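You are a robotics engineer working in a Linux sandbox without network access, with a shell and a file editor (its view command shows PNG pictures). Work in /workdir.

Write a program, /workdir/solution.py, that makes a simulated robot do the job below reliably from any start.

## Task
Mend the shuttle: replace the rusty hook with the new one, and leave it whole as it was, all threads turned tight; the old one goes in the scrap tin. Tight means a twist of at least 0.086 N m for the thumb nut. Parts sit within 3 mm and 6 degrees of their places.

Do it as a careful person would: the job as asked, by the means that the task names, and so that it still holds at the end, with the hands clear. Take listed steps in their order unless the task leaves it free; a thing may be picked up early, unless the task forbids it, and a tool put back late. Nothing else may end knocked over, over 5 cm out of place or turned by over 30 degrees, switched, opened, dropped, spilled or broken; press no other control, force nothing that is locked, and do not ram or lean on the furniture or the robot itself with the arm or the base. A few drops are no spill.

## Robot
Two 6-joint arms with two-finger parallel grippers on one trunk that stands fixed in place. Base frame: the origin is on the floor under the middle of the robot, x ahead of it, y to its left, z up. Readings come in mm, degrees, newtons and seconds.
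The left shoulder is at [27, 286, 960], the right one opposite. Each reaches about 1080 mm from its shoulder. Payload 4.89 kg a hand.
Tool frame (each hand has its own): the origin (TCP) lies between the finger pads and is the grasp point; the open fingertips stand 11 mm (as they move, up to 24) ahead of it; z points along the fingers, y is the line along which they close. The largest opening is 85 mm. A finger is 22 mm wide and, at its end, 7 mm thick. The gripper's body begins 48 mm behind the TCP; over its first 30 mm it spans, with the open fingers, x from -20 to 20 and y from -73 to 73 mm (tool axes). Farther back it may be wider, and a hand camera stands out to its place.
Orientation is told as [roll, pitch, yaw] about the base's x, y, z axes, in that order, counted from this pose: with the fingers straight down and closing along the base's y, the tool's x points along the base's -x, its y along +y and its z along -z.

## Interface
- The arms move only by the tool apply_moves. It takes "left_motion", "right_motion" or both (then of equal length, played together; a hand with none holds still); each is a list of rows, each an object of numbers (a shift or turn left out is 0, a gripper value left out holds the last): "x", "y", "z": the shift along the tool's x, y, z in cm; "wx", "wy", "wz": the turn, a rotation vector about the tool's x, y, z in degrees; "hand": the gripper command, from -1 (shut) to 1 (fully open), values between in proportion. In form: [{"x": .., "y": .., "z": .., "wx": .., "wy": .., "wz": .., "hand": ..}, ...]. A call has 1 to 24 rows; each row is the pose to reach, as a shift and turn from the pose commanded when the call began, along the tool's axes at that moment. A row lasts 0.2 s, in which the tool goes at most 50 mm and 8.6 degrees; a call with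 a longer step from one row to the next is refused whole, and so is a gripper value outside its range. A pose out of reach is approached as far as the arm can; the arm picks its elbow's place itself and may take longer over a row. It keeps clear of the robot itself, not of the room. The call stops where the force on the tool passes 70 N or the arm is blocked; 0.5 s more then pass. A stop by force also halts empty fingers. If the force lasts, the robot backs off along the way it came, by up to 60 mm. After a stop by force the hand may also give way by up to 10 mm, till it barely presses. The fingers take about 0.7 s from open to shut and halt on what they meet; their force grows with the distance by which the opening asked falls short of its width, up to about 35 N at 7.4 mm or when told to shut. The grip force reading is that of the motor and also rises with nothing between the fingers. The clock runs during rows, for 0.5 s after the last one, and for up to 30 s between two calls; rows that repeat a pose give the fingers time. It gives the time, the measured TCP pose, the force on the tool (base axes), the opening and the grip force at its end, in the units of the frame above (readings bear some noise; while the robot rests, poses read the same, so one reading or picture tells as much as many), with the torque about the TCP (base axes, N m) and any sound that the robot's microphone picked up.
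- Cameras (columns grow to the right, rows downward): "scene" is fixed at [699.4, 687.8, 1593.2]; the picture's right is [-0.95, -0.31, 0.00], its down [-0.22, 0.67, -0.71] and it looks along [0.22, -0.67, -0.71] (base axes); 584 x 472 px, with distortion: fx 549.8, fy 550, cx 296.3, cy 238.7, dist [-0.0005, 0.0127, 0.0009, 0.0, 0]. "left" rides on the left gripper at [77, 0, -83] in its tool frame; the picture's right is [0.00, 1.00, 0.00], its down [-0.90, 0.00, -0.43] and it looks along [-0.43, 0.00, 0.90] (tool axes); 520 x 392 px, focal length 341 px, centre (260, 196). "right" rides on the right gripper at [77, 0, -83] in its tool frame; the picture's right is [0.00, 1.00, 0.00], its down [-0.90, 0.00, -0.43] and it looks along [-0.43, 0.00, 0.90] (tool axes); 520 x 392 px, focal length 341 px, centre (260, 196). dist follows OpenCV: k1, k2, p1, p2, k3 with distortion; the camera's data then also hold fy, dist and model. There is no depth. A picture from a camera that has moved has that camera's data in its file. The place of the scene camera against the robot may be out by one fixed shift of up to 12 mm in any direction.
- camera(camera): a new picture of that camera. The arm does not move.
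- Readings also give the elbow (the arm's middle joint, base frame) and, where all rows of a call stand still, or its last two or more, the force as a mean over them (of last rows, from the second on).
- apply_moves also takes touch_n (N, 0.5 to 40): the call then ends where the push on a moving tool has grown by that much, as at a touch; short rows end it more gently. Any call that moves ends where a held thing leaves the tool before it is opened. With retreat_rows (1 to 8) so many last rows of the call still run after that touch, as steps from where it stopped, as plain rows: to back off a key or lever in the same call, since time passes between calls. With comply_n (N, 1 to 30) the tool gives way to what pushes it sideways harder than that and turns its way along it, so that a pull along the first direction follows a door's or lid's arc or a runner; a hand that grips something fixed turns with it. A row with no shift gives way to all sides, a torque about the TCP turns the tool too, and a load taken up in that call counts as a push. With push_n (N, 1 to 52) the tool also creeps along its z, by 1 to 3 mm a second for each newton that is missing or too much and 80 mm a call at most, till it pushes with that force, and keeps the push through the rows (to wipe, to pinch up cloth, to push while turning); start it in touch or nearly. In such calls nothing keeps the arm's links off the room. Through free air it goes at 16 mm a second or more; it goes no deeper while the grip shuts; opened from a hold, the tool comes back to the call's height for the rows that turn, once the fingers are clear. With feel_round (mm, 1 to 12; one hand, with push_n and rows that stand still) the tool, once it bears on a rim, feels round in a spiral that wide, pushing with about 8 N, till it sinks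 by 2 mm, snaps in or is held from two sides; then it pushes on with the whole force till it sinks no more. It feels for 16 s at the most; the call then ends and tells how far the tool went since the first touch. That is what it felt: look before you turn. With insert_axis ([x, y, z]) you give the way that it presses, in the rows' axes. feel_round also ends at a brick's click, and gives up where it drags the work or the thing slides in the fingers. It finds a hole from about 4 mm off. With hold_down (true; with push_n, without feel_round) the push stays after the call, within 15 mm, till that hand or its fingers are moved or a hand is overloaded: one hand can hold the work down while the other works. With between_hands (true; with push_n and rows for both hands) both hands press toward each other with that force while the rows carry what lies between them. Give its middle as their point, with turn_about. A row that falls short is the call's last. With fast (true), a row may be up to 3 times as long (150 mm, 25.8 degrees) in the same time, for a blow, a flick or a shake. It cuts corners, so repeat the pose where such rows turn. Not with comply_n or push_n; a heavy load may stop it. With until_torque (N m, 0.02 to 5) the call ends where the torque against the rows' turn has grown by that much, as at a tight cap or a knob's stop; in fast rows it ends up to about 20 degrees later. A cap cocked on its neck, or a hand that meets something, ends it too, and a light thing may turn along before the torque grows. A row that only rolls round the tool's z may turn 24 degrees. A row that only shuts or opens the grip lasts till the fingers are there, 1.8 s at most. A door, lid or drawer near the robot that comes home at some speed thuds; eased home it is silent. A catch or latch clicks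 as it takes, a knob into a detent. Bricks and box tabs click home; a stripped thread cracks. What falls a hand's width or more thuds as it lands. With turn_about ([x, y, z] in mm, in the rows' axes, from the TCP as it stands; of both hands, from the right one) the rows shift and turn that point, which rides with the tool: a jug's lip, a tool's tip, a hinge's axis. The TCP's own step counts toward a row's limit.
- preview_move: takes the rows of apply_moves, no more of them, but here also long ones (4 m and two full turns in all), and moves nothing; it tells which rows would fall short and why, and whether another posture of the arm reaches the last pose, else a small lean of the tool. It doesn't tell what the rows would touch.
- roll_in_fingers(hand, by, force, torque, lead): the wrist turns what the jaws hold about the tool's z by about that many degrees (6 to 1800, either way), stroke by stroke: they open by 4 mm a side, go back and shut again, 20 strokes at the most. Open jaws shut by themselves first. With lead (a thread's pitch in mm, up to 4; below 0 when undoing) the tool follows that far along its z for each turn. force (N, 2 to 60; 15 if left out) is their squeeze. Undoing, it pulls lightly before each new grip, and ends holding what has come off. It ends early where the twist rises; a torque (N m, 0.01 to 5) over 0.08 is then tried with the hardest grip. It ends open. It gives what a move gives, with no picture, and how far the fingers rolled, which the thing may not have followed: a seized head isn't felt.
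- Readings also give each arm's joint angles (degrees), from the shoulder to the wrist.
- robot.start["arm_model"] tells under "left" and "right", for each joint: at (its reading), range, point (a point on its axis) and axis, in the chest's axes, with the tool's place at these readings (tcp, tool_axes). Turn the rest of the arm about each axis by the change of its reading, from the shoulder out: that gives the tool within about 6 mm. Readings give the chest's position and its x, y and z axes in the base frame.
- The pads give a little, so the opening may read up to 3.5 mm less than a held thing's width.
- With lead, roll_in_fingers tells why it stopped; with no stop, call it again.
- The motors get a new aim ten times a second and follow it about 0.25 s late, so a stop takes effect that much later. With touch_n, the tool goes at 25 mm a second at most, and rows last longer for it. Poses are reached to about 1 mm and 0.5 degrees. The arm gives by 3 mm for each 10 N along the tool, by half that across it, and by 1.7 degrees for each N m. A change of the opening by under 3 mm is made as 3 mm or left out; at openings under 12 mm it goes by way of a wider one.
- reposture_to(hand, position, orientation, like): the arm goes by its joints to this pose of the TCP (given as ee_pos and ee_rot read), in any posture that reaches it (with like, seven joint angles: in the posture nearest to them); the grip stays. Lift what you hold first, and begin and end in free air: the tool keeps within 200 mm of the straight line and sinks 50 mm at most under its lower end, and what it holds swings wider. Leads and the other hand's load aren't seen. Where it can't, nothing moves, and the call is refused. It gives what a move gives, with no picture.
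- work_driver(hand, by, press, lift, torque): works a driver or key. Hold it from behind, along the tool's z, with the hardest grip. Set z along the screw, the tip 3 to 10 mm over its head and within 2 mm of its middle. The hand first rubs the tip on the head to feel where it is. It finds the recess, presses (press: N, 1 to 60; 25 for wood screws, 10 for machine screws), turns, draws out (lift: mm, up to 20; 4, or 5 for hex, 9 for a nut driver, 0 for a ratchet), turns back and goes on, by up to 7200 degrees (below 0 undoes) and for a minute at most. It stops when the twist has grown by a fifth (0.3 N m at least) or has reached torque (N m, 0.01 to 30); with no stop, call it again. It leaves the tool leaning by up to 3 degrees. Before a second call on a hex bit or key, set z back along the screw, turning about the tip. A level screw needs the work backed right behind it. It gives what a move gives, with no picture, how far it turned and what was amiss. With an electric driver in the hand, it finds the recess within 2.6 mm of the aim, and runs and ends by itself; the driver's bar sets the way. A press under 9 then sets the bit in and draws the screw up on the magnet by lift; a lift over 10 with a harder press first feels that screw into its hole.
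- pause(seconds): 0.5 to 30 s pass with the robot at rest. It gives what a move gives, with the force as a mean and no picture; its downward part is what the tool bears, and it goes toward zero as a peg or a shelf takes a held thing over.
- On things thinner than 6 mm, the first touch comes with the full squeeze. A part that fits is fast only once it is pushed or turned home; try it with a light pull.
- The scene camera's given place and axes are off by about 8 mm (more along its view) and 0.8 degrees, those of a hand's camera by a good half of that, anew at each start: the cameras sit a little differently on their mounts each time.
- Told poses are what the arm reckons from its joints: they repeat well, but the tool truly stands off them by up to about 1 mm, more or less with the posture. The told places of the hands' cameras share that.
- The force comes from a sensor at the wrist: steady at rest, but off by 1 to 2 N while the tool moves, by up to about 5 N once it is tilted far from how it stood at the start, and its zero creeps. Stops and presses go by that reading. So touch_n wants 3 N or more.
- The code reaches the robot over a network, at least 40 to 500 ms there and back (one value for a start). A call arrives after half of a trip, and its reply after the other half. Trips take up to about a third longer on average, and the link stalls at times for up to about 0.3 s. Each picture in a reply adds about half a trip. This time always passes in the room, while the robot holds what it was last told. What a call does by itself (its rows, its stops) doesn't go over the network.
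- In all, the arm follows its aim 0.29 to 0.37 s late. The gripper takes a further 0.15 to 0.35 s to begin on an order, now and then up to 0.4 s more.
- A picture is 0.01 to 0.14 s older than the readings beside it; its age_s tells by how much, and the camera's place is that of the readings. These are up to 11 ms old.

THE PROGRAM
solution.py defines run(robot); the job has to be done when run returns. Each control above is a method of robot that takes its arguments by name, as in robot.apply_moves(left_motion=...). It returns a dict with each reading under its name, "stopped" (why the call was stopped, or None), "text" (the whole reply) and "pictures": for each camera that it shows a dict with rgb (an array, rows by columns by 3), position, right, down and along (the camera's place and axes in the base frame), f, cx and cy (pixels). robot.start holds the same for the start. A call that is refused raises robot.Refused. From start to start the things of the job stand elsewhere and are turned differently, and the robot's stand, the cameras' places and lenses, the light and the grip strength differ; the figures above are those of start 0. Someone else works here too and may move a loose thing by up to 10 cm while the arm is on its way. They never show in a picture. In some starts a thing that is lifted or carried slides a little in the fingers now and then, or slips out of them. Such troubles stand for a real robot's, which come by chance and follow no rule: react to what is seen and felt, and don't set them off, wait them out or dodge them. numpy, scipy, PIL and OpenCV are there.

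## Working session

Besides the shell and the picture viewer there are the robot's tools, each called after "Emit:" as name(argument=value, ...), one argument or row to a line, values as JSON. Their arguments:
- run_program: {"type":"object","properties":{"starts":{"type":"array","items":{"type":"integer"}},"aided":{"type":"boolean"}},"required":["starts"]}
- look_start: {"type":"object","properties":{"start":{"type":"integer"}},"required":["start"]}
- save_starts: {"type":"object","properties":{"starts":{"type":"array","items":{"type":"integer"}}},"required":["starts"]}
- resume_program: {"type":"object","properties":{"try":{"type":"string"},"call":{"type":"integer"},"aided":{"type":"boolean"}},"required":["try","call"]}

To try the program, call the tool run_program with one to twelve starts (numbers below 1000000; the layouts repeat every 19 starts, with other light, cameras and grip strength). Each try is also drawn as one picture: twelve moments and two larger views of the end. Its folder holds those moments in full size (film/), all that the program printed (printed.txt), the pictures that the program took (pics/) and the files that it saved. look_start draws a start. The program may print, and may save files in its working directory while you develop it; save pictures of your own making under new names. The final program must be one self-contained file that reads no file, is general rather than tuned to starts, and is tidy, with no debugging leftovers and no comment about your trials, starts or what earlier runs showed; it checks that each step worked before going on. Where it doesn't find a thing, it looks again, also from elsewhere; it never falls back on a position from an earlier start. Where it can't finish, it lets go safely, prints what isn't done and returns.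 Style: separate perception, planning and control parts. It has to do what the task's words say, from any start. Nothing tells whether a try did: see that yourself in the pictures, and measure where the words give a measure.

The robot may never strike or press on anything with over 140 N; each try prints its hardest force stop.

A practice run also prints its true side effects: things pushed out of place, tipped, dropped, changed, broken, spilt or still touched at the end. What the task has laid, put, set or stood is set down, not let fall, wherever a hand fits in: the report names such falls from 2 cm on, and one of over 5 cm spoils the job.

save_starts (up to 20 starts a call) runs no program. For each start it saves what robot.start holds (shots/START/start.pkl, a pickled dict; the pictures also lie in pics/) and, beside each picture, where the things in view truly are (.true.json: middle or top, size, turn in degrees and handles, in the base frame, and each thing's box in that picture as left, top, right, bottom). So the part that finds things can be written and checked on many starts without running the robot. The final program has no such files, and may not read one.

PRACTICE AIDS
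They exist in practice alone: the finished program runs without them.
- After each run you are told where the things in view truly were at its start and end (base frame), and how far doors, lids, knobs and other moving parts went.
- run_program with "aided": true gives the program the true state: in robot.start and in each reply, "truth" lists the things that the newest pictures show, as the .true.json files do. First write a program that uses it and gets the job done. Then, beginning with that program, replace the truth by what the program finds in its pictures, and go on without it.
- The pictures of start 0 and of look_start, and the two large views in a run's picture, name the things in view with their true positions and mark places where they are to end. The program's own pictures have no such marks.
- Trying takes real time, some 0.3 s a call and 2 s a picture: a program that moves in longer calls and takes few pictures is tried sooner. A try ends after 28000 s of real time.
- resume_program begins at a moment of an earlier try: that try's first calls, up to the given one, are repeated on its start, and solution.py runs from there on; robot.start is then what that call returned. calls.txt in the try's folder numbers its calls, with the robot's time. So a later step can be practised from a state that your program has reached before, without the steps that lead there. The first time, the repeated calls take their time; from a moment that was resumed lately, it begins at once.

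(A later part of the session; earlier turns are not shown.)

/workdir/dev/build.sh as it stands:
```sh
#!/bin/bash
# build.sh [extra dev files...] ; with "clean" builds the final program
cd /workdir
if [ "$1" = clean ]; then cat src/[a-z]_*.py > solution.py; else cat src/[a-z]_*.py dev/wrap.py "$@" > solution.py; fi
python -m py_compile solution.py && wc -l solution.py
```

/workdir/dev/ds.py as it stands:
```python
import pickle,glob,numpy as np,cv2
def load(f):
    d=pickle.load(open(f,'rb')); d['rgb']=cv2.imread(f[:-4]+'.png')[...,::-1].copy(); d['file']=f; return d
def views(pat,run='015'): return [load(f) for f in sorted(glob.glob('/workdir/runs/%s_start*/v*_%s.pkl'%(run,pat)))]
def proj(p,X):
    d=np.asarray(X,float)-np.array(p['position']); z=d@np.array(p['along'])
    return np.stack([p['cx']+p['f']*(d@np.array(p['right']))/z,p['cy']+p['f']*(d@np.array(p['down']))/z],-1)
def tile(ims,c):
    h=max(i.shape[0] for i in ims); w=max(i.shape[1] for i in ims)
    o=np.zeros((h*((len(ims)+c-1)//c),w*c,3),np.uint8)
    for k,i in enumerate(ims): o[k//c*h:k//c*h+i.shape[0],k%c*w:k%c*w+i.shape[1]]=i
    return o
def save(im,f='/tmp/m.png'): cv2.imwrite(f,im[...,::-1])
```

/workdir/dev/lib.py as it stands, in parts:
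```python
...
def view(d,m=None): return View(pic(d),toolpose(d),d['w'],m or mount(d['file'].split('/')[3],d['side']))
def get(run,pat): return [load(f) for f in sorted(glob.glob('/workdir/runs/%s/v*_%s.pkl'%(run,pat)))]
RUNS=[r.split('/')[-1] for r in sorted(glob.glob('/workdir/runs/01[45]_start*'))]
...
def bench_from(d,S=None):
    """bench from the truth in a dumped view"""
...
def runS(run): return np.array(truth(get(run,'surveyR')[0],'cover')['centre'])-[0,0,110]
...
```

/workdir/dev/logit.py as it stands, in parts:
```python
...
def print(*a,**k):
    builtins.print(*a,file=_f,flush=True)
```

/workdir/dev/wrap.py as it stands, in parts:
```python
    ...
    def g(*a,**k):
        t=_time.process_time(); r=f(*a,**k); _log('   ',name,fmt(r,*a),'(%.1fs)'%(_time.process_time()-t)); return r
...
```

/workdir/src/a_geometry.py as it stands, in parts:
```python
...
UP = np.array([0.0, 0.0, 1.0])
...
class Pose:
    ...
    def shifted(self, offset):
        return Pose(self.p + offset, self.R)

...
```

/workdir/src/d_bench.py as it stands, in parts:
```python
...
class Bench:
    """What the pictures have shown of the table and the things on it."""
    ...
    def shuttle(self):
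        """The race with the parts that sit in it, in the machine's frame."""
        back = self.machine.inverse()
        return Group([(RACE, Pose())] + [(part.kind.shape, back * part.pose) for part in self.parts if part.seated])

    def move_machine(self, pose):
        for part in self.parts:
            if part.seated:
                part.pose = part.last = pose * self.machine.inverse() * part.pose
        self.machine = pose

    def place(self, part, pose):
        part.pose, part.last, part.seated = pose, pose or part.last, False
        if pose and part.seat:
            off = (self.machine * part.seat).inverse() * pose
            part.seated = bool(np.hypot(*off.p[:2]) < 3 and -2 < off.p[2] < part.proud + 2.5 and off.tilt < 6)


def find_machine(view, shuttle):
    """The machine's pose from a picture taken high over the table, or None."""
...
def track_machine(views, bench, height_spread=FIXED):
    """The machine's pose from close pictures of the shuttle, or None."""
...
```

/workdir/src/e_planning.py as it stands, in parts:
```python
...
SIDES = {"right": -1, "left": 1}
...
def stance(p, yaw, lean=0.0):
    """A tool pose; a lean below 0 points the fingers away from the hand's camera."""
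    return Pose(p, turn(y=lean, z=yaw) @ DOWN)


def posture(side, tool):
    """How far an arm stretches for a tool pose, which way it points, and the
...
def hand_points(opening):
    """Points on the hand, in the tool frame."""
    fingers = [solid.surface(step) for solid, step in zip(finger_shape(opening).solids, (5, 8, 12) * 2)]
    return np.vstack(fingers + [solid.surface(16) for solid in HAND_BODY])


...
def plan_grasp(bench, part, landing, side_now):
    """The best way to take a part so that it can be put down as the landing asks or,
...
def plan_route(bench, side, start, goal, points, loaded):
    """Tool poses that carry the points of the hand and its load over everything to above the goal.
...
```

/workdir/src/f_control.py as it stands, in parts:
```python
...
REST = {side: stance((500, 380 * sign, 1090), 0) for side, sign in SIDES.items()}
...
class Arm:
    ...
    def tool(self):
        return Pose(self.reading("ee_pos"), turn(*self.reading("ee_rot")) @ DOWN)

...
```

```bash
cd /workdir; grep -h "stop " runs/0*/printed.txt | sed 's/.*stop //' | sed 's/[0-9.]\+/N/g' | sort | uniq -c | sort -rn | head -20; ls shots/0 shots/0/pics; python - <<'E'
import json,glob
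for f in glob.glob('/workdir/shots/0/pics/*scene*true*'):
    print(json.dumps(json.load(open(f)))[:2500])
E
```

```text
     67 None
     28 stopped in row N (right hand): the force on the tool changed by as much as was asked; the commanded pose now lies on the row's line, as far along as the tool got
      2 it has come off its thread and is still held
      1 stopped in row N (left hand): the force on the tool changed by as much as was asked; the commanded pose now lies on the row's line, as far along as the tool got
shots/0:
pics
start.pkl

shots/0/pics:
000_left.json
000_left.png
000_left.true.json
000_right.json
000_right.png
000_right.true.json
000_scene.json
000_scene.png
000_scene.true.json
{"time_s": 0.0, "things": [{"name": "new hook", "centre": [948.0, 235.0, 747.0], "size": [40.0, 38.0, 15.0], "yaw": -19.0, "tilt": 0, "foot_top_z": [740.0, 755.0], "box": [231, 366, 254, 388]}, {"name": "shuttle cover", "centre": [845.0, -50.0, 850.0], "size": [104.0, 58.0, 40.0], "yaw": -90.0, "tilt": 0, "foot_top_z": [830.0, 870.0], "box": [323, 209, 367, 266]}, {"name": "scrap tin", "top": [802.0, 89.0, 744.0], "size": [104.0, 79.0], "yaw": 25.0}, {"name": "cream sewing machine", "centre": [914.0, -190.0, 807.0], "size": [400.0, 282.0, 134.0], "yaw": -90.0, "tilt": 0, "foot_top_z": [740.0, 874.0], "box": [236, 128, 411, 304]}]}
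```

```bash
cd /workdir; cat > dev/t_plan.py <<'E'
exec(open('/workdir/dev/lib.py').read())
import json,time
def layout(n):
    T=json.load(open('/workdir/shots/%d/pics/000_scene.true.json'%n))['things']
    for c in ('left','right'):
        T+= [t for t in json.load(open('/workdir/shots/%d/pics/000_%s.true.json'%(n,c)))['things'] if t['name'] not in [u['name'] for u in T]]
    b=bench_from(dict(truth=[t for t in T if 'cover' not in t['name']]))
    for p in (*b.keepers,b.old_hook): b.place(p,b.machine*p.seat)
    b.worker=min(SIDES,key=lambda s:posture(s,stance(b.machine((0,0,162)),b.machine.yaw+90))[0]+60*SIDES[s])
    return b
if __name__=='__main__':
  for n in map(int,sys.argv[1:]):
    b=layout(n); print('layout',n,b.machine.p,b.worker,'hook',b.new_hook.pose and b.new_hook.pose.p,'tin',b.tin.pose and b.tin.pose.p)
    side='right'; at=REST[side]
    seq=[(p,row_landing) for p in b.keepers]+[(b.old_hook,tin_landing)]+[(p,seat_landing) for p in (b.new_hook,*reversed(b.keepers))]
    for p,l in seq:
        for _ in range(3):
            t=time.process_time(); g=plan_grasp(b,p,l,side); t1=time.process_time()-t
            if not g: print('   NO GRASP',p.name); break
            if g.side!=side: at=REST[g.side]
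            side=g.side
            t=time.process_time(); r0=plan_route(b,side,at,g.tool.shifted(UP*35),hand_points(g.opening),False); t2=time.process_time()-t
            b.place(p,None); ll=l if l(b,p,side,g.hold) else row_landing
            t=time.process_time(); tool=ll(b,p,side,g.hold)
            r=plan_route(b,side,g.tool,tool,np.vstack([hand_points(p.kind.width),g.hold(p.kind.points)]),True); t3=time.process_time()-t
            b.place(p,tool*g.hold if ll is not seat_landing else b.machine*p.seat); at=tool.shifted(UP*35)
            print('  %-16s %-5s %s rpy %s c%.0f -> %s %s y%.0f | legs %d z %s, %d z %s | %.1f %.1f %.1f'%(p.name,side,g.tool.p.round(),posture(side,g.tool)[2].round(),g.cost,ll.__name__[:4],(tool.p-b.machine.p).round(),tool.yaw,len(r0)//2,[round(q.p[2]-740) for q in r0[::2]],len(r)//2,[round(q.p[2]-740) for q in r[::2]],t1,t2,t3))
            if ll is l: break
E
export OMP_NUM_THREADS=1; python dev/t_plan.py 0 1 2
```

```text
layout 0 [845. -50. 740.] right hook [948.  235.  747.5] tin [802.  89. 751.]
  cover            right [845. -50. 869.] rpy [ 0.  0. 90.] c0 -> row_ [-153. -330.   39.] y90 | legs 1 z [166], 2 z [173, 67] | 0.0 0.1 0.3
  bobbin case      right [845. -50. 876.] rpy [ 0.  0. 75.] c0 -> row_ [-153. -240.   27.] y75 | legs 1 z [168], 2 z [158, 55] | 0.0 0.1 0.1
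  bobbin           right [845. -50. 874.] rpy [ 0.  0. 68.] c1 -> row_ [-153. -190.   25.] y82 | legs 1 z [168], 2 z [155, 53] | 0.0 0.1 0.1
  inner thumb nut  right [845. -88. 872.] rpy [ 0.  0. 68.] c1 -> row_ [-153. -150.   25.] y82 | legs 1 z [168], 2 z [151, 53] | 0.0 0.0 0.1
  outer thumb nut  right [845. -12. 872.] rpy [ 0.  0. 68.] c1 -> row_ [-153. -110.   25.] y82 | legs 1 z [168], 2 z [151, 53] | 0.0 0.1 0.1
  race ring        right [845. -50. 861.] rpy [ 0.  0. 79.] c0 -> row_ [-153.  -30.   22.] y79 | legs 1 z [163], 1 z [152] | 0.0 0.0 0.3
  rusty hook       right [845. -50. 864.] rpy [ 0.  0. 90.] c0 -> tin_ [-52. 135.  34.] y90 | legs 1 z [168], 1 z [160] | 0.0 0.0 0.0
  new hook         left  [946. 233. 771.] rpy [ 0. -8. 53.] c39 -> row_ [-153.   57.   31.] y87 | legs 1 z [169], 1 z [106] | 0.6 0.0 0.1
  new hook         right [692.  10. 770.] rpy [ 0.  0. 87.] c2 -> seat [  0.   0. 124.] y90 | legs 1 z [168], 1 z [160] | 0.0 0.1 0.2
  race ring        right [692. -80. 762.] rpy [ 0.  0. 79.] c0 -> seat [  0.   0. 121.] y79 | legs 1 z [163], 1 z [152] | 0.0 0.0 0.3
  outer thumb nut  right [ 692. -160.  765.] rpy [ 0.  0. 82.] c0 -> seat [  0.  38. 137.] y90 | legs 1 z [168], 2 z [53, 151] | 0.0 0.0 0.1
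  inner thumb nut  right [ 692. -200.  765.] rpy [ 0.  0. 82.] c0 -> seat [  0. -38. 137.] y90 | legs 1 z [168], 2 z [53, 151] | 0.0 0.0 0.1
  bobbin           right [ 692. -240.  765.] rpy [ 0.  0. 82.] c0 -> seat [  0.   0. 134.] y90 | legs 1 z [168], 2 z [53, 155] | 0.0 0.0 0.1
  bobbin case      right [ 692. -290.  767.] rpy [ 0.  0. 75.] c0 -> seat [  0.   0. 138.] y75 | legs 1 z [168], 2 z [55, 158] | 0.0 0.1 0.1
  cover            right [ 692. -380.  779.] rpy [ 0.  0. 90.] c0 -> seat [  0.   0. 130.] y90 | legs 1 z [161], 2 z [67, 173] | 0.0 0.1 0.3
layout 1 [695. -50. 740.] right hook [730.   64.  747.5] tin [646. 283. 751.]
  cover            right [695. -50. 869.] rpy [ 0.  0. 90.] c0 -> row_ [-153. -330.   39.] y90 | legs 1 z [166], 3 z [173, 159, 67] | 0.0 0.1 0.1
  bobbin case      right [695. -50. 876.] rpy [ 0.  0. 75.] c0 -> row_ [-153. -240.   27.] y75 | legs 1 z [168], 3 z [158, 55, 55] | 0.0 0.1 0.1
  bobbin           right [695. -50. 874.] rpy [ 0.  0. 68.] c1 -> row_ [-153. -190.   25.] y82 | legs 1 z [168], 3 z [155, 53, 53] | 0.0 0.1 0.1
  inner thumb nut  right [695. -88. 872.] rpy [ 0.  0. 68.] c1 -> row_ [-153. -150.   25.] y82 | legs 1 z [168], 3 z [155, 53, 53] | 0.0 0.0 0.1
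  outer thumb nut  right [695. -12. 872.] rpy [ 0.  0. 68.] c1 -> row_ [-153. -110.   25.] y82 | legs 1 z [168], 3 z [151, 145, 53] | 0.0 0.0 0.1
  race ring        right [695. -50. 861.] rpy [ 0.  0. 79.] c0 -> row_ [-153.  -30.   22.] y79 | legs 1 z [163], 3 z [152, 50, 50] | 0.0 0.0 0.1
  rusty hook       right [695. -50. 864.] rpy [ 0.  0. 90.] c30 -> row_ [-153.   60.   30.] y90 | legs 1 z [168], 2 z [160, 150] | 1.6 0.0 0.1
  rusty hook       right [542.   7. 771.] rpy [ 0. -8. 90.] c3 -> tin_ [-49. 330.  35.] y90 | legs 1 z [169], 1 z [106] | 0.3 0.0 0.1
  new hook         right [730.  64. 770.] rpy [  0.   0. -67.] c8 -> seat [  0.   0. 124.] y90 | legs 1 z [169], 1 z [160] | 0.1 0.0 0.0
  race ring        right [542. -80. 762.] rpy [ 0.  0. 79.] c0 -> seat [  0.   0. 121.] y79 | legs 1 z [163], 3 z [50, 50, 152] | 0.0 0.0 0.0
  outer thumb nut  right [ 542. -160.  765.] rpy [ 0.  0. 82.] c0 -> seat [  0.  38. 137.] y90 | legs 1 z [168], 3 z [53, 145, 151] | 0.0 0.0 0.0
  inner thumb nut  right [ 542. -200.  765.] rpy [ 0.  0. 82.] c0 -> seat [  0. -38. 137.] y90 | legs 1 z [168], 3 z [53, 53, 155] | 0.0 0.0 0.1
  bobbin           right [ 542. -240.  765.] rpy [ 0.  0. 82.] c0 -> seat [  0.   0. 134.] y90 | legs 1 z [168], 3 z [53, 53, 155] | 0.0 0.0 0.1
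  bobbin case      right [ 542. -290.  767.] rpy [ 0.  0. 75.] c0 -> seat [  0.   0. 138.] y75 | legs 1 z [168], 3 z [55, 55, 158] | 0.0 0.0 0.1
  cover            right [ 542. -380.  779.] rpy [ 0.  0. 90.] c0 -> seat [  0.   0. 130.] y90 | legs 1 z [161], 3 z [67, 159, 173] | 0.0 0.1 0.1
layout 2 [ 695. -150.  740.] right hook [773.  -26.  747.5] tin [756. 125. 751.]
  cover            right [ 695. -150.  869.] rpy [ 0.  0. 90.] c0 -> row_ [-153. -330.   39.] y90 | legs 1 z [166], 3 z [173, 159, 67] | 0.0 0.1 0.1
  bobbin case      right [ 695. -150.  876.] rpy [ 0.  0. 75.] c0 -> row_ [-153. -240.   27.] y75 | legs 1 z [168], 3 z [158, 55, 55] | 0.0 0.1 0.1
  bobbin           right [ 695. -150.  874.] rpy [ 0.  0. 67.] c1 -> row_ [-153. -190.   25.] y82 | legs 1 z [168], 3 z [155, 53, 53] | 0.0 0.1 0.1
  inner thumb nut  right [ 695. -188.  872.] rpy [ 0.  0. 68.] c1 -> row_ [-153. -150.   25.] y82 | legs 1 z [168], 3 z [155, 53, 53] | 0.0 0.0 0.1
  outer thumb nut  right [ 695. -112.  872.] rpy [ 0.  0. 67.] c1 -> row_ [-153. -110.   25.] y82 | legs 1 z [168], 3 z [151, 145, 53] | 0.0 0.0 0.1
  race ring        right [ 695. -150.  861.] rpy [ 0.  0. 79.] c0 -> row_ [-153.  -30.   22.] y79 | legs 1 z [163], 3 z [152, 50, 50] | 0.0 0.0 0.1
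  rusty hook       right [ 695. -150.  864.] rpy [ 0.  0. 90.] c0 -> tin_ [ 61. 275.  34.] y90 | legs 1 z [168], 1 z [160] | 0.0 0.0 0.1
  new hook         right [773. -26. 770.] rpy [ 0.  0. 61.] c1 -> seat [  0.   0. 124.] y90 | legs 1 z [168], 3 z [58, 58, 160] | 0.0 0.0 0.0
  race ring        right [ 542. -180.  762.] rpy [ 0.  0. 79.] c0 -> seat [  0.   0. 121.] y79 | legs 1 z [163], 3 z [50, 50, 152] | 0.0 0.0 0.0
  outer thumb nut  right [ 542. -260.  765.] rpy [ 0.  0. 82.] c0 -> seat [  0.  38. 137.] y90 | legs 1 z [168], 3 z [53, 145, 151] | 0.0 0.0 0.0
  inner thumb nut  right [ 542. -300.  765.] rpy [ 0.  0. 82.] c0 -> seat [  0. -38. 137.] y90 | legs 1 z [168], 3 z [53, 53, 155] | 0.0 0.0 0.0
  bobbin           right [ 542. -340.  765.] rpy [ 0.  0. 82.] c0 -> seat [  0.   0. 134.] y90 | legs 1 z [168], 3 z [53, 53, 155] | 0.0 0.0 0.0
  bobbin case      right [ 542. -390.  767.] rpy [ 0.  0. 75.] c0 -> seat [  0.   0. 138.] y75 | legs 1 z [168], 3 z [55, 55, 158] | 0.0 0.0 0.0
  cover            right [ 542. -480.  779.] rpy [ 0.  0. 90.] c0 -> seat [  0.   0. 130.] y90 | legs 1 z [161], 3 z [67, 159, 173] | 0.0 0.1 0.1
```

```bash
cd /workdir; export OMP_NUM_THREADS=1; python dev/t_plan.py 3 4 5 6 7 8 9 10 11 12 13 14 15 16 17 18 2>&1 | grep -E "layout|hook|NO|Error|error|line" | cut -c1-170
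```

```text
  outline = cv2.convexHull(np.round(points[:, :2] * 4).astype(np.int32))[:, 0] / 4
layout 3 nan right hook [822.   38.  747.5] tin [758. 170. 751.]
  File "/workdir/dev/t_plan.py", line 18, in <module>
  File "/workdir/src/e_planning.py", line 86, in plan_grasp
  File "/workdir/src/d_bench.py", line 52, in terrain
  File "/workdir/src/d_bench.py", line 43, in level
IndexError: too many indices for array: array is 0-dimensional, but 1 were indexed
```

```bash
cd /workdir; export OMP_NUM_THREADS=1; cat > dev/t_find.py <<'E'
exec(open('/workdir/dev/lib.py').read())
import time
for run in RUNS:
    b=Bench()
    for p in (*b.keepers,b.old_hook): b.place(p,p.seat)
    d=get(run,'surveyR')[0]; v=view(d); t=time.process_time(); m=find_machine(v,b.shuttle()); S=runS(run)
    print(run,d['p'],m and (m.p-S,round(m.yaw,1)),'%.1fs'%(time.process_time()-t),end=' ')
    b.move_machine(m)
    d=get(run,'hover_cover')[0]; m=track_machine([view(d)],b,5); print(m and (m.p-S,round(m.yaw,2)))
E
python dev/t_find.py
```

```text
014_start1 [ 599.8 -120.  1080.5] (array([-0.7 ,  0.25, -0.2 ]), np.float64(-0.0)) 3.7s (array([-0.41,  0.42,  0.01]), np.float64(-0.06))
015_start12 [ 599.5 -119.9 1080.3] (array([-0.33,  0.13, -0.35]), np.float64(-0.0)) 3.6s (array([-0.14, -0.31,  0.06]), np.float64(-0.01))
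015_start13 [ 600.  -120.3 1080.7] (array([-0.61,  1.73,  1.7 ]), np.float64(0.3)) 3.4s (array([0.09, 0.92, 0.44]), np.float64(0.11))
015_start15 [ 599.8 -119.9 1080.5] (array([-1.54,  1.09, -1.33]), np.float64(0.1)) 3.1s (array([-0.54,  0.48, -1.02]), np.float64(0.05))
015_start16 [ 600.2 -119.8 1079.6] (array([ 0.35, -0.49,  0.22]), np.float64(0.2)) 3.2s (array([-0.39,  0.11,  0.  ]), np.float64(0.09))
015_start18 [ 599.7 -120.  1079.8] (array([ 0.09, -0.51, -0.2 ]), np.float64(0.2)) 3.5s (array([-0.9 ,  0.83, -0.73]), np.float64(0.04))
015_start2 [ 600.  -119.1 1079.9] (array([-0.13,  0.65,  0.9 ]), np.float64(0.2)) 3.4s (array([ 0.06,  0.28, -0.  ]), np.float64(0.07))
015_start3 [ 599.8 -119.5 1080. ] (array([-0.82,  0.15,  2.38]), np.float64(0.2)) 3.4s (array([-0.51,  1.  ,  0.47]), np.float64(0.08))
015_start4 [ 600.3 -119.7 1080.2] (array([-2.16,  0.09, -2.64]), np.float64(0.0)) 3.2s (array([ 0.03, -1.02, -0.11]), np.float64(-0.1))
015_start5 [ 599.9 -119.4 1079.8] (array([-1.03,  0.38,  1.72]), np.float64(0.2)) 3.3s (array([-0.36,  0.23, -0.15]), np.float64(0.01))
015_start6 [ 600.  -120.  1079.7] (array([-1.93,  0.84, -0.76]), np.float64(-0.0)) 3.6s (array([-0.18, -0.63, -0.47]), np.float64(0.01))
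015_start7 [ 600.1 -119.6 1079.7] (array([-1.34, -0.17, -0.52]), np.float64(-0.1)) 3.8s (array([-0.4 , -0.39, -0.09]), np.float64(-0.05))
015_start8 [ 599.8 -119.8 1080. ] (array([ 0.79,  0.77, -0.06]), np.float64(0.5)) 3.4s (array([-0.82,  1.81, -1.49]), np.float64(0.12))
```

```bash
cd /workdir; export OMP_NUM_THREADS=1; python - <<'E'
import re
s=open('dev/t_plan.py').read()
s=s.replace("b=bench_from(dict(truth=[t for t in T if 'cover' not in t['name']]))","c=[t for t in T if 'cover' in t['name']]; b=bench_from(dict(truth=[t for t in T if 'cover' not in t['name']]),np.array(c[0]['centre'])-[0,0,110] if c else None)")
open('dev/t_plan.py','w').write(s)
E
for n in 3 4 5 6 7 8 9 10 11 12 13 14 15 16 17 18; do python dev/t_plan.py $n 2>&1 | grep -E "layout|hook|NO|Error" | cut -c1-170; done; dev/build.sh
```

```text
layout 3 [ 745. -100.  740.] right hook [822.   38.  747.5] tin [758. 170. 751.]
  rusty hook       right [ 745. -100.  864.] rpy [ 0.  0. 90.] c30 -> row_ [-153.   60.   30.] y90 | legs 1 z [168], 2 z [160, 150] | 1.8 0.0 0.1
  rusty hook       right [592. -43. 771.] rpy [ 0. -8. 90.] c3 -> tin_ [ 13. 267.  35.] y90 | legs 1 z [169], 1 z [106] | 0.3 0.0 0.1
  new hook         right [822.  38. 770.] rpy [ 0.  0. 59.] c1 -> seat [  0.   0. 124.] y90 | legs 1 z [169], 1 z [160] | 0.0 0.0 0.0
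layout 4 [ 845. -150.  740.] right hook [971.   -2.  747.5] tin [832. 191. 751.]
  rusty hook       right [ 845. -150.  864.] rpy [ 0.  0. 90.] c30 -> row_ [-153.   60.   30.] y90 | legs 1 z [168], 2 z [160, 150] | 0.9 0.0 0.0
  rusty hook       left  [692. -90. 770.] rpy [ 0.  0. 90.] c5 -> tin_ [-13. 341.  34.] y90 | legs 1 z [168], 1 z [104] | 0.5 0.0 0.1
  new hook         left  [967.   1. 772.] rpy [  0.  30. 139.] c46 -> row_ [-154.   65.   32.] y96 | legs 1 z [170], 1 z [152] | 0.3 0.0 0.0
  new hook         right [692. -90. 770.] rpy [ 0.  0. 96.] c3 -> seat [  0.   0. 124.] y90 | legs 1 z [168], 2 z [150, 160] | 0.0 0.1 0.0
layout 5 [ 795. -150.  740.] right hook [807.   27.  747.5] tin [928.  55. 751.]
  rusty hook       right [ 795. -150.  864.] rpy [ 0.  0. 90.] c30 -> row_ [-153.   60.   30.] y90 | legs 1 z [168], 2 z [160, 150] | 0.9 0.0 0.1
  rusty hook       right [642. -93. 772.] rpy [  0. -22.  90.] c8 -> tin_ [130. 203.  36.] y30 | legs 1 z [170], 1 z [126] | 1.3 0.0 0.1
  new hook         right [807.  27. 770.] rpy [ 0.  0. 82.] c0 -> seat [  0.   0. 124.] y90 | legs 1 z [170], 1 z [160] | 0.0 0.0 0.0
layout 6 [ 645. -100.  740.] right hook [697.   31.  747.5] tin [730. 144. 751.]
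  rusty hook       right [ 645. -100.  864.] rpy [ 0.  0. 90.] c0 -> tin_ [ 85. 244.  34.] y90 | legs 1 z [168], 1 z [160] | 0.0 0.0 0.1
  new hook         right [697.  31. 770.] rpy [ 0.  0. 18.] c3 -> seat [  0.   0. 124.] y90 | legs 1 z [168], 1 z [160] | 0.0 0.0 0.0
layout 7 [ 645. -100.  740.] right hook [795.   23.  747.5] tin [776. 205. 751.]
  rusty hook       right [ 645. -100.  864.] rpy [ 0.  0. 90.] c30 -> row_ [-153.   60.   30.] y90 | legs 1 z [168], 2 z [160, 150] | 0.9 0.0 0.0
  rusty hook       left  [492. -40. 770.] rpy [ 0.  0. 90.] c5 -> tin_ [131. 305.  34.] y90 | legs 1 z [168], 1 z [104] | 0.6 0.0 0.1
  new hook         right [795.  23. 770.] rpy [  0.   0. -49.] c9 -> seat [  0.   0. 124.] y90 | legs 1 z [168], 3 z [84, 110, 160] | 0.1 0.1 0.0
layout 8 [795. -50. 740.] right hook [897.   84.  747.5] tin [880. 240. 751.]
  rusty hook       right [795. -50. 864.] rpy [ 0.  0. 90.] c30 -> row_ [-153.   60.   30.] y90 | legs 1 z [168], 2 z [160, 150] | 0.9 0.0 0.0
  rusty hook       left  [642.  10. 770.] rpy [ 0.  0. 90.] c5 -> tin_ [ 85. 290.  34.] y90 | legs 1 z [168], 1 z [104] | 0.5 0.0 0.1
  new hook         left  [896.  87. 771.] rpy [  0.   8. 115.] c37 -> row_ [-153.   63.   31.] y84 | legs 1 z [169], 1 z [151] | 0.7 0.0 0.0
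  new hook         right [642.  10. 770.] rpy [ 0.  0. 84.] c2 -> seat [ -0.   0. 124.] y90 | legs 1 z [168], 2 z [150, 160] | 0.0 0.0 0.0
layout 9 [ 795. -100.  740.] right hook [916.   49.  747.5] tin [806. 128. 751.]
  rusty hook       right [ 795. -100.  864.] rpy [ 0.  0. 90.] c30 -> row_ [-153.   60.   30.] y90 | legs 1 z [168], 2 z [160, 150] | 1.0 0.0 0.0
  rusty hook       right [642. -43. 771.] rpy [ 0. -8. 90.] c3 -> tin_ [ 10. 226.  35.] y60 | legs 1 z [169], 1 z [106] | 0.2 0.0 0.0
  new hook         right [913.  48. 772.] rpy [  0. -22.  16.] c41 -> row_ [-153.   57.   32.] y96 | legs 1 z [170], 1 z [152] | 0.7 0.0 0.1
  new hook         right [642. -40. 770.] rpy [ 0.  0. 96.] c1 -> seat [  0.   0. 124.] y90 | legs 1 z [170], 2 z [150, 160] | 0.0 0.0 0.0
layout 10 [ 745. -150.  740.] right hook [781.  107.  747.5] tin [827. 231. 751.]
  rusty hook       right [ 745. -150.  864.] rpy [ 0.  0. 90.] c30 -> row_ [-153.   60.   30.] y90 | legs 1 z [168], 2 z [160, 150] | 0.8 0.0 0.0
  rusty hook       left  [592. -90. 770.] rpy [ 0.  0. 90.] c5 -> tin_ [ 82. 381.  34.] y90 | legs 1 z [168], 1 z [104] | 0.5 0.0 0.1
  new hook         right [781. 107. 770.] rpy [  0.   0. 101.] c3 -> seat [  0.   0. 124.] y90 | legs 1 z [168], 1 z [160] | 0.0 0.1 0.0
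layout 11 [695. -50. 740.] right hook [786.   84.  747.5] tin [676. 230. 751.]
  rusty hook       right [695. -50. 864.] rpy [ 0.  0. 90.] c0 -> tin_ [-29. 279.  34.] y30 | legs 1 z [168], 1 z [160] | 0.0 0.0 0.1
  new hook         right [786.  84. 770.] rpy [ 0.  0. 52.] c2 -> seat [  0.   0. 124.] y90 | legs 1 z [168], 3 z [84, 84, 160] | 0.0 0.0 0.0
layout 12 [745. -50. 740.] right hook [765.   90.  747.5] tin [736. 319. 751.]
  rusty hook       right [745. -50. 864.] rpy [ 0.  0. 90.] c30 -> row_ [-153.   60.   30.] y90 | legs 1 z [168], 2 z [160, 150] | 0.8 0.0 0.0
  rusty hook       left  [592.  10. 770.] rpy [ 0.  0. 90.] c5 -> tin_ [ -9. 369.  34.] y90 | legs 1 z [168], 1 z [104] | 0.5 0.0 0.1
  new hook         right [765.  90. 770.] rpy [  0.   0. 117.] c4 -> seat [  0.   0. 124.] y90 | legs 1 z [168], 1 z [160] | 0.0 0.1 0.0
layout 13 [ 745. -150.  740.] right hook [813.  -43.  747.5] tin [826. 198. 751.]
  rusty hook       right [ 745. -150.  864.] rpy [ 0.  0. 90.] c30 -> row_ [-153.   60.   30.] y90 | legs 1 z [168], 2 z [160, 150] | 0.9 0.0 0.0
  rusty hook       left  [592. -90. 770.] rpy [ 0.  0. 90.] c5 -> tin_ [ 81. 348.  34.] y90 | legs 1 z [168], 1 z [104] | 0.5 0.0 0.1
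  new hook         right [813. -43. 770.] rpy [ 0.  0. 57.] c11 -> seat [  0.   0. 124.] y90 | legs 1 z [168], 3 z [104, 58, 160] | 0.2 0.1 0.0
layout 14 [ 695. -100.  740.] right hook [822.   51.  747.5] tin [680. 195. 751.]
  rusty hook       right [ 695. -100.  864.] rpy [ 0.  0. 90.] c0 -> tin_ [-15. 295.  34.] y90 | legs 1 z [168], 1 z [160] | 0.0 0.0 0.0
  new hook         right [820.  49. 771.] rpy [ 0. -8. 36.] c35 -> row_ [-153.   57.   31.] y87 | legs 1 z [169], 1 z [151] | 1.1 0.0 0.0
  new hook         right [542. -40. 770.] rpy [ 0.  0. 87.] c0 -> seat [  0.   0. 124.] y90 | legs 1 z [169], 2 z [150, 160] | 0.0 0.0 0.0
layout 15 [ 845. -150.  740.] right hook [888.  -35.  747.5] tin [798.  10. 751.]
  rusty hook       right [ 845. -150.  864.] rpy [ 0.  0. 90.] c0 -> tin_ [-47. 160.  34.] y90 | legs 1 z [168], 1 z [160] | 0.0 0.0 0.0
  new hook         right [886. -33. 772.] rpy [  0.  15. 131.] c37 -> row_ [-153.   63.   32.] y87 | legs 1 z [170], 1 z [152] | 0.8 0.0 0.0
  new hook         right [692. -90. 770.] rpy [ 0.  0. 87.] c0 -> seat [  0.   0. 124.] y90 | legs 1 z [170], 2 z [150, 160] | 0.0 0.0 0.0
layout 16 [ 845. -100.  740.] right hook [878.  141.  747.5] tin [821.  31. 751.]
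  rusty hook       right [ 845. -100.  864.] rpy [ 0.  0. 90.] c0 -> tin_ [-24. 131.  34.] y75 | legs 1 z [168], 1 z [160] | 0.0 0.0 0.0
  new hook         left  [878. 141. 770.] rpy [ 0.  0. 96.] c36 -> row_ [-153.   60.   30.] y84 | legs 1 z [168], 1 z [104] | 1.0 0.0 0.1
  new hook         right [692. -40. 770.] rpy [ 0.  0. 84.] c2 -> seat [  0.   0. 124.] y90 | legs 1 z [168], 1 z [160] | 0.0 0.0 0.2
layout 17 [745. -50. 740.] right hook [796.  125.  747.5] tin [908. 171. 751.]
  rusty hook       right [745. -50. 864.] rpy [ 0.  0. 90.] c30 -> row_ [-153.   60.   30.] y90 | legs 1 z [168], 2 z [160, 150] | 0.8 0.0 0.0
  rusty hook       left  [592.  10. 770.] rpy [ 0.  0. 90.] c5 -> tin_ [163. 221.  34.] y90 | legs 1 z [168], 1 z [104] | 0.5 0.0 0.1
  new hook         left  [796. 125. 770.] rpy [ 0.  0. 90.] c33 -> row_ [-153.   60.   30.] y84 | legs 1 z [168], 1 z [104] | 1.4 0.0 0.0
  new hook         right [592.  10. 770.] rpy [ 0.  0. 84.] c2 -> seat [ -0.   0. 124.] y90 | legs 1 z [168], 2 z [150, 160] | 0.0 0.1 0.0
layout 18 [795. -50. 740.] right hook [976.  117.  747.5] tin [812. 162. 751.]
  rusty hook       right [795. -50. 864.] rpy [ 0.  0. 90.] c30 -> row_ [-153.   60.   30.] y90 | legs 1 z [168], 2 z [160, 150] | 0.9 0.0 0.0
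  rusty hook       left  [642.  10. 770.] rpy [ 0.  0. 90.] c5 -> tin_ [ 17. 212.  34.] y90 | legs 1 z [168], 1 z [104] | 0.6 0.0 0.0
  new hook         left  [973. 119. 772.] rpy [  0.  22. 147.] c43 -> row_ [-153.   63.   32.] y96 | legs 1 z [170], 1 z [152] | 0.4 0.0 0.1
  new hook         right [642.  10. 770.] rpy [ 0.  0. 96.] c3 -> seat [ -0.   0. 124.] y90 | legs 1 z [168], 2 z [150, 160] | 0.0 0.0 0.0
1526 solution.py
```

Emit:
run_program(
  starts=[0,1,4,5,7,15],
  aided=true,
)

```text
start 0: the program ran to its end; ended at 1442 s after 407 calls; force stops 0; side effects: none; picture: runs/018_start0/film.png
truly, at the start (base frame, mm): new hook middle [948.0, 235.0, 747.0], turned -19.0 degrees; shuttle cover middle [845.0, -50.0, 850.0], turned -90.0 degrees; scrap tin top [802.0, 89.0, 744.0], turned 25.0 degrees; cream sewing machine middle [914.0, -190.0, 807.0], turned -90.0 degrees
truly, at the end (base frame, mm): new hook middle [845.0, -51.0, 841.0], turned 19.0 degrees; race ring middle [845.0, -50.0, 843.0], turned -90.0 degrees; shuttle cover middle [845.0, -50.0, 850.0], turned -90.0 degrees; rusty hook middle [792.0, 87.0, 751.0], turned -90.0 degrees; scrap tin top [802.0, 89.0, 744.0], turned 25.0 degrees
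new hook: it isn't in its seat
The shuttle is mended, and the rusty hook is in the tin.

start 1: the program ran to its end; ended at 920 s after 263 calls; force stops 0; side effects: none; picture: runs/018_start1/film.png
truly, at the start (base frame, mm): new hook middle [730.0, 64.0, 747.0], turned -103.0 degrees; shuttle cover middle [695.0, -50.0, 850.0], turned -90.0 degrees; scrap tin top [646.0, 283.0, 744.0], turned -102.0 degrees; cream sewing machine middle [764.0, -190.0, 807.0], turned -90.0 degrees; scrap tin middle [646.0, 283.0, 751.0], turned -102.0 degrees
truly, at the end (base frame, mm): new hook middle [695.0, -50.0, 841.0], turned 125.0 degrees; race ring middle [542.0, -80.0, 744.0], turned -90.0 degrees; wound bobbin middle [542.0, -240.0, 746.0], turned -60.0 degrees; thumb nut middle [542.0, -160.0, 746.0], turned -75.0 degrees; thumb nut middle [542.0, -200.0, 746.0], turned -75.0 degrees; bobbin case middle [542.0, -289.0, 748.0], turned -90.0 degrees; shuttle cover middle [542.0, -380.0, 760.0], turned -90.0 degrees; rusty hook middle [647.0, 286.0, 751.0], turned -90.0 degrees; scrap tin top [646.0, 283.0, 744.0], turned -102.0 degrees; scrap tin middle [646.0, 283.0, 751.0], turned -102.0 degrees; cream sewing machine middle [764.0, -190.0, 807.0], turned -90.0 degrees
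outer thumb nut: it isn't between the fingers
new hook: it isn't in its seat
Stopped: the new hook isn't to be seen. Not done: fit the new hook, fit the race ring, fit the outer thumb nut, fit the inner thumb nut, fit the bobbin, fit the bobbin case, fit the cover.

start 4: the program ran to its end; ended at 2128 s after 525 calls; force stops 0; side effects: none; picture: runs/018_start4/film.png
truly, at the start (base frame, mm): new hook middle [971.0, -2.0, 747.0], turned 103.0 degrees; shuttle cover middle [845.0, -150.0, 850.0], turned -90.0 degrees; scrap tin top [832.0, 191.0, 744.0], turned -99.0 degrees
truly, at the end (base frame, mm): shuttle cover middle [845.0, -150.0, 850.0], turned -90.0 degrees; rusty hook middle [832.0, 188.0, 751.0], turned -58.0 degrees; scrap tin top [832.0, 191.0, 744.0], turned -99.0 degrees
race ring: it isn't between the fingers
rusty hook: the hand met something on its way
outer thumb nut: it doesn't turn tight
bobbin: it isn't between the fingers
The shuttle is mended, and the rusty hook is in the tin.

start 5: the program ran to its end; ended at 683 s after 165 calls; force stops 0; side effects: hook rusty was dropped, not set down; picture: runs/018_start5/film.png
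truly, at the start (base frame, mm): new hook middle [807.0, 27.0, 747.0], turned -26.0 degrees; shuttle cover middle [795.0, -150.0, 850.0], turned -90.0 degrees; scrap tin top [928.0, 55.0, 744.0], turned -142.0 degrees
truly, at the end (base frame, mm): new hook middle [807.0, 27.0, 747.0], turned -26.0 degrees; race ring middle [642.0, -179.0, 744.0], turned -89.0 degrees; wound bobbin middle [643.0, -340.0, 746.0], turned -75.0 degrees; thumb nut middle [642.0, -259.0, 746.0], turned -75.0 degrees; thumb nut middle [642.0, -301.0, 746.0], turned -75.0 degrees; bobbin case middle [642.0, -389.0, 748.0], turned -90.0 degrees; shuttle cover middle [642.0, -480.0, 760.0], turned -90.0 degrees; rusty hook middle [789.0, -42.0, 747.0], turned -121.0 degrees; scrap tin top [928.0, 55.0, 744.0], turned -142.0 degrees
Stopped: row 1 steps farther than a row can; nothing moved. Not done: put the rusty hook in the tin, look at the new hook, fit the new hook, fit the race ring, fit the outer thumb nut, fit the inner thumb nut, fit the bobbin, fit the bobbin case, fit the cover.

start 7: the program ran to its end; ended at 643 s after 148 calls; force stops 0; side effects: none; picture: runs/018_start7/film.png
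truly, at the start (base frame, mm): new hook middle [795.0, 23.0, 747.0], turned 167.0 degrees; shuttle cover middle [645.0, -100.0, 850.0], turned -90.0 degrees; scrap tin top [776.0, 205.0, 744.0], turned -15.0 degrees; cream sewing machine middle [714.0, -240.0, 807.0], turned -90.0 degrees
truly, at the end (base frame, mm): new hook middle [795.0, 23.0, 747.0], turned 167.0 degrees; race ring middle [645.0, -100.0, 843.0], turned -90.0 degrees; wound bobbin middle [492.0, -290.0, 746.0], turned -60.0 degrees; thumb nut middle [493.0, -252.0, 746.0], turned -75.0 degrees; bobbin case middle [491.0, -340.0, 748.0], turned -91.0 degrees; shuttle cover middle [492.0, -430.0, 760.0], turned -90.0 degrees; rusty hook middle [645.0, -100.0, 841.0], turned -90.0 degrees; scrap tin top [776.0, 205.0, 744.0], turned -15.0 degrees; cream sewing machine middle [714.0, -240.0, 807.0], turned -90.0 degrees
bobbin case: it isn't between the fingers
outer thumb nut: it isn't between the fingers
Stopped: no hand can get at the outer thumb nut. Not done: take off the outer thumb nut, take off the race ring, put the rusty hook in the tin, look at the new hook, fit the new hook, fit the race ring, fit the outer thumb nut, fit the inner thumb nut, fit the bobbin, fit the bobbin case, fit the cover.

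start 15: the program ran to its end; ended at 1508 s after 456 calls; force stops 0; side effects: none; picture: runs/018_start15/film.png
truly, at the start (base frame, mm): new hook middle [888.0, -35.0, 747.0], turned -121.0 degrees; shuttle cover middle [845.0, -150.0, 850.0], turned -90.0 degrees; scrap tin top [798.0, 10.0, 744.0], turned -85.0 degrees; scrap tin middle [798.0, 10.0, 751.0], turned -85.0 degrees
truly, at the end (base frame, mm): new hook middle [845.0, -171.0, 841.0], turned -159.0 degrees; shuttle cover middle [844.0, -170.0, 850.0], turned -88.0 degrees; rusty hook middle [797.0, 11.0, 751.0], turned -90.0 degrees; scrap tin top [798.0, 10.0, 744.0], turned -85.0 degrees
cover: it sits askew in the fingers
cover: it doesn't go into its seat
The shuttle is mended, and the rusty hook is in the tin.
```

```bash
cd /workdir; cut -c1-230 runs/018_start0/log.txt | sed -n 1,110p
```

```text
      c1 2 r [583.0, -198.9, 1054.1] [0.0, 0.0, -0.1] w20.4 F[0.2, 0.0, 0.0] T-0.01  
    v001 cal c2
      c3 3 r [583.0, -198.9, 1054.1] [0.0, 0.0, -0.1] w50.4 F[0.2, 0.2, 0.1] T0.00  
    v002 cal c4
      c5 5 r [583.0, -198.9, 1054.1] [0.0, 0.0, -0.1] w85.2 F[0.2, 0.2, -0.1] T0.00  
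    v003 cal c6
      c7 8 l [536.2, 163.3, 1115.8] [0.0, 0.0, 0.0] w20.1 F[0.0, 0.3, -0.3] T-0.02  
    v004 cal c8
      c9 9 l [536.2, 163.3, 1115.8] [0.0, 0.0, 0.0] w50.1 F[0.1, 0.2, 0.1] T-0.01  
    v005 cal c10
      c11 11 l [536.2, 163.3, 1115.8] [0.0, 0.0, 0.0] w84.9 F[0.1, 0.1, 0.0] T0.00  
    v006 cal c12
      c13 14 r [500.1, -379.8, 1090.0] [0.0, 0.0, -0.1] w85.2 F[0.0, 0.2, -0.4] T-0.02  
      c14 16 l [619.8, 250.5, 1079.8] [0.0, 0.0, 0.0] w84.9 F[0.0, -0.2, 0.0] T0.00  
    v007 survey c15
      c16 18 l [699.6, 149.5, 1080.4] [-0.1, -15.1, 0.1] w84.9 F[0.6, 1.2, -1.0] T-0.04  
    v008 survey c17
      c18 20 l [500.5, 380.6, 1090.5] [-0.1, 0.0, -0.2] w84.9 F[0.0, -0.4, 0.1] T-0.01  
      c19 23 r [599.8, -119.8, 1080.0] [-0.1, 0.1, -0.1] w85.2 F[0.4, 0.3, 0.1] T-0.01  
    v009 survey c20
    find_machine [844.6 -51.2 738.9] y0.1 t0 (3.2s)
      c21 30 r [844.3, -50.6, 905.5] [-0.3, 0.0, 90.3] w85.2 F[-0.5, 0.4, 0.0] T-0.02  
      c22 31 r [844.3, -50.6, 905.3] [-0.2, 0.0, 90.3] w70.5 F[-0.3, 0.4, 0.3] T-0.01  
      c23 32 r [844.8, -51.6, 901.3] [-0.2, 0.0, 90.3] w70.5 F[-0.2, -0.2, 0.1] T-0.01 {'touch_n': 6} 
    v010 look_at_shuttle c24
    track_machine [845.2 -50.7 739.9] y-0.1 t0[([914.0, -190.0, 807.0], -90.0)] (0.2s)
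    discover scrap tin [797.   90.5 750.9] y-65.3 t0 0.89 | true [802.0, 89.0, 751.0] y115 t0 (0.5s)
    discover scrap tin [798.2  90.4 750.9] y-65.1 t0 0.88 | true [802.0, 89.0, 751.0] y115 t0 (0.6s)
    discover scrap tin [801.   86.2 750.9] y-65.1 t0 0.92 | true [802.0, 89.0, 751.0] y115 t0 (0.4s)
    discover new hook [943.9 235.7 747.4] y-0.1 t0 0.68 | true [948.0, 235.0, 747.0] y71 t0 (0.2s)
    discover new hook [944.9 235.3 747.4] y-0.1 t0 0.70 | true [948.0, 235.0, 747.0] y71 t0 (0.2s)
    discover new hook [ 795.7 -261.   862.4] y179.9 t180 0.43 | true [948.0, 235.0, 747.0] y71 t0 (0.2s)
== cover row_landing
    plan_grasp cover ('right', array([845.2, -50.7, 869.1]), array([-0., -0., 90.]), 71.0, np.float64(0.3)) (0.0s)
      c25 36 r [844.6, -51.4, 904.0] [-0.2, 0.0, 90.3] w70.5 F[0.1, 0.3, -0.2] T-0.02  
    v011 approach c26
    track_machine [845.1 -50.6 739.9] y-0.1 t0[([914.0, -190.0, 807.0], -90.0)] (0.2s)
    confirm cover [845.1 -50.6 849.9] y-0.1 t0 sc 0.77 | true [845.0, -50.0, 850.0] y0 t0 (0.4s)
    plan_grasp cover ('right', array([845.1, -50.6, 869.1]), array([ 0., -0., 90.]), 71.0, np.float64(0.3)) (0.0s)
      c27 38 r [845.6, -50.3, 903.7] [0.3, 0.1, 89.8] w70.5 F[0.0, 0.3, -0.2] T-0.01  
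      c28 40 r [844.7, -50.4, 869.7] [-0.2, 0.0, 89.8] w70.5 F[0.0, 0.0, 0.4] T0.02 {'touch_n': 5} 
      c29 42 r [845.2, -50.4, 870.0] [-0.3, 0.0, 89.8] w57.9 F[3.9, 1.6, 1.8] T0.00  
      c30 46 r [844.5, -50.4, 912.9] [-0.3, 0.0, 89.8] w57.9 F[0.0, 0.2, -0.2] T-0.04 {'touch_n': 40} ['heard: pop']
      c31 48 r [692.7, -50.6, 915.0] [0.0, 0.1, 89.8] w57.9 F[0.1, 0.2, -0.4] T-0.02  
      c32 51 r [691.9, -49.5, 807.4] [-0.3, 0.0, 89.8] w57.9 F[-0.2, 0.1, -0.4] T0.00  
      c33 55 r [691.4, -379.8, 806.9] [-0.3, 0.0, 89.8] w57.9 F[0.2, 0.7, 0.0] T0.01  
    v012 carry c34
    measure_hold cover [ 0.2 -0.  19.8] -> [ 0.3 -0.  20. ] world [ 691.5 -380.1  786.9] y-0.2 t0 | true [691.0, -380.0, 787.0] y0 t0 (0.2s)
      c35 59 r [691.3, -380.0, 779.9] [0.2, 0.0, 89.8] w57.9 F[0.1, 0.2, 0.8] T-0.01 {'touch_n': 4} 
      c36 60 r [691.2, -380.0, 779.9] [0.2, 0.0, 89.8] w69.9 F[-0.3, 0.2, 0.3] T-0.02  
      c37 62 r [691.1, -379.9, 815.1] [0.2, 0.0, 89.8] w69.9 F[0.1, 0.5, -0.1] T-0.02  
    v013 set_down c38
    confirm cover [ 691.3 -380.4  759.8] y-0.1 t0 sc 0.84 | true [691.0, -380.0, 760.0] y0 t0 (0.2s)
      c39 65 r [691.0, -380.9, 901.0] [0.2, 0.0, 89.8] w69.9 F[-0.4, 0.4, 0.1] T-0.02  
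      c40 68 r [844.7, -49.6, 903.3] [0.1, 0.0, 0.1] w69.9 F[0.3, 0.1, 0.0] T-0.01  
      c41 69 r [844.7, -50.6, 902.3] [0.2, 0.0, -0.4] w69.9 F[-0.3, 0.1, 0.1] T-0.01 {'touch_n': 6} 
    v014 look_at_shuttle c42
      c43 73 r [845.0, -51.0, 901.8] [0.3, 0.0, 90.2] w69.9 F[0.0, 0.2, 0.0] T0.00  
    v015 look_at_shuttle c44
    track_machine [845.2 -50.5 740. ] y-0.1 t0[([914.0, -190.0, 807.0], -90.0)] (0.3s)
== bobbin case row_landing
    plan_grasp bobbin case ('right', array([845.2, -50.5, 875.6]), array([-0., -0., 75.]), 37.0, np.float64(0.5)) (0.0s)
      c45 74 r [845.1, -51.0, 910.0] [0.3, 0.0, 90.1] w69.9 F[-0.4, 0.5, -0.1] T-0.03  
      c46 76 r [845.1, -51.0, 910.0] [0.3, 0.0, 90.1] w36.9 F[-0.1, 0.5, -0.1] T-0.03  
      c47 78 r [845.5, -50.7, 910.5] [0.0, -0.1, 74.9] w36.9 F[0.0, 0.4, 0.0] T-0.01 {'touch_n': 6} 
    v016 approach c48
    track_machine [845.2 -50.7 740. ] y-0.0 t0[([914.0, -190.0, 807.0], -90.0)] (0.2s)
    confirm bobbin case [845.  -51.3 857.5] y-0.3 t0 sc 0.71 | true [845.0, -50.0, 857.0] y0 t0 (0.2s)
    plan_grasp bobbin case ('right', array([845. , -51.3, 876.6]), array([ 0.,  0., 75.]), 37.0, np.float64(0.5)) (0.0s)
      c49 80 r [844.6, -50.9, 911.7] [0.0, -0.1, 74.9] w36.9 F[0.2, 0.3, -0.1] T0.01  
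      c50 83 r [845.3, -51.5, 877.0] [-0.2, 0.1, 74.6] w36.9 F[-0.1, 0.3, 0.3] T-0.01 {'touch_n': 5} 
      c51 84 r [844.9, -51.4, 877.1] [-0.1, 0.1, 74.6] w24.0 F[-2.0, 0.6, 0.6] T-0.01  
      c52 86 r [845.3, -51.6, 897.5] [-0.2, 0.2, 74.6] w24.0 F[-0.1, 0.4, -0.1] T0.00 {'touch_n': 40} ['heard: pop']
      c53 89 r [692.3, -50.3, 898.0] [-0.2, 0.1, 74.6] w24.0 F[0.5, 0.3, 0.0] T0.01  
      c54 91 r [692.2, -51.5, 795.4] [-0.2, 0.1, 74.6] w24.0 F[0.5, 0.0, 0.1] T0.00  
      c55 94 r [690.7, -290.7, 794.1] [0.2, 0.3, 74.5] w24.0 F[0.0, 0.7, 0.1] T-0.01  
    v017 carry c56
    measure_hold bobbin case [-0.2  0.  19.5] -> [-0.3  0.  19.5] world [ 690.7 -290.5  774.6] y0.2 t0 | true [691.0, -289.0, 774.0] y0 t0 (0.1s)
      c57 98 r [691.5, -290.1, 767.8] [0.1, -0.2, 74.5] w24.0 F[-0.1, 0.5, 0.8] T0.01 {'touch_n': 4} 
      c58 100 r [691.5, -290.1, 767.8] [0.1, -0.1, 74.5] w36.3 F[-0.1, 0.2, 0.3] T-0.01  
      c59 102 r [691.8, -291.3, 802.7] [0.1, -0.2, 74.5] w36.3 F[0.3, 0.4, 0.5] T-0.01  
    v018 set_down c60
    confirm bobbin case [ 691.7 -289.5  747.5] y-1.4 t0 sc 0.71 | true [691.0, -289.0, 748.0] y0 t0 (0.1s)
== bobbin row_landing
    plan_grasp bobbin ('right', array([845.2, -50.7, 874.2]), array([-0., -0., 67.]), 31.6, np.float64(0.9)) (0.0s)
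      c61 104 r [691.4, -291.3, 908.8] [0.1, -0.2, 74.5] w36.3 F[0.0, 0.1, -0.1] T-0.01  
      c62 107 r [845.2, -50.2, 909.5] [0.0, -0.1, 67.4] w36.3 F[0.3, 0.1, 0.4] T-0.02  
      c63 108 r [845.1, -50.2, 909.6] [0.0, -0.1, 67.4] w31.2 F[0.4, 0.2, 0.3] T-0.02  
    v019 approach c64
    track_machine [845.1 -50.6 740. ] y-0.1 t0[([914.0, -190.0, 807.0], -90.0)] (0.2s)
    confirm bobbin [845.1 -50.6 855. ] y-0.1 t0 sc 0.72 | true [845.0, -50.0, 855.0] y0 t0 (0.0s)
    plan_grasp bobbin ('right', array([845.1, -50.6, 874.2]), array([ 0., -0., 67.]), 31.6, np.float64(0.9)) (0.0s)
      c65 110 r [845.1, -50.2, 909.6] [0.0, -0.1, 67.4] w31.2 F[0.4, 0.1, 0.1] T-0.02  
      c66 112 r [845.6, -51.1, 874.0] [0.0, -0.1, 67.4] w31.2 F[0.1, -0.1, 0.5] T0.00 {'touch_n': 5} 
      c67 114 r [845.6, -51.1, 874.0] [0.0, -0.1, 67.4] w18.9 F[-0.4, -0.1, 0.6] T0.02  
      c68 116 r [845.3, -51.1, 894.3] [0.0, -0.1, 67.4] w18.9 F[-0.1, 0.6, -0.3] T-0.02 {'touch_n': 15} 
      c69 119 r [692.4, -51.2, 895.0] [0.0, -0.1, 67.4] w18.9 F[-0.2, 0.2, 0.2] T-0.01  
      c70 121 r [692.6, -51.5, 793.1] [0.0, -0.1, 67.4] w18.9 F[-0.1, -0.1, 0.3] T0.02  
      c71 124 r [691.9, -240.7, 794.3] [0.1, 0.6, 82.5] w18.9 F[0.6, 0.1, 0.4] T-0.01  
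    v020 carry c72
    measure_hold bobbin [-0.2  0.  19. ] -> [-0.2 -0.  19.1] world [ 691.9 -240.7  775.2] y15.0 t1 | true [692.0, -240.0, 775.0] y15 t1 (0.0s)
      c73 128 r [691.5, -239.7, 765.1] [-0.1, 0.0, 82.4] w18.9 F[0.5, 0.6, 1.2] T-0.01 {'touch_n': 4} 
      c74 129 r [691.5, -239.8, 765.0] [0.1, -0.5, 82.4] w30.9 F[0.2, 0.4, 0.6] T0.00  
      c75 131 r [691.3, -239.8, 799.7] [0.1, -0.5, 82.4] w31.2 F[0.0, 0.6, -0.3] T0.00  
    v021 set_down c76
    confirm bobbin [ 691.4 -239.5  746. ] y14.9 t0 sc 0.77 | true [691.0, -239.0, 746.0] y15 t0 (0.0s)
== inner thumb nut row_landing
    plan_grasp inner thumb nut ('right', array([845.1, -88.6, 872.3]), array([-0., -0., 67.]), 29.8, np.float64(0.9)) (0.0s)
      c77 134 r [691.1, -239.7, 908.8] [0.1, -0.5, 82.4] w31.2 F[0.2, 0.5, 0.0] T-0.02  
      c78 136 r [844.8, -88.1, 907.8] [-0.2, 0.3, 67.7] w30.9 F[0.1, 0.3, -0.1] T0.00  
```

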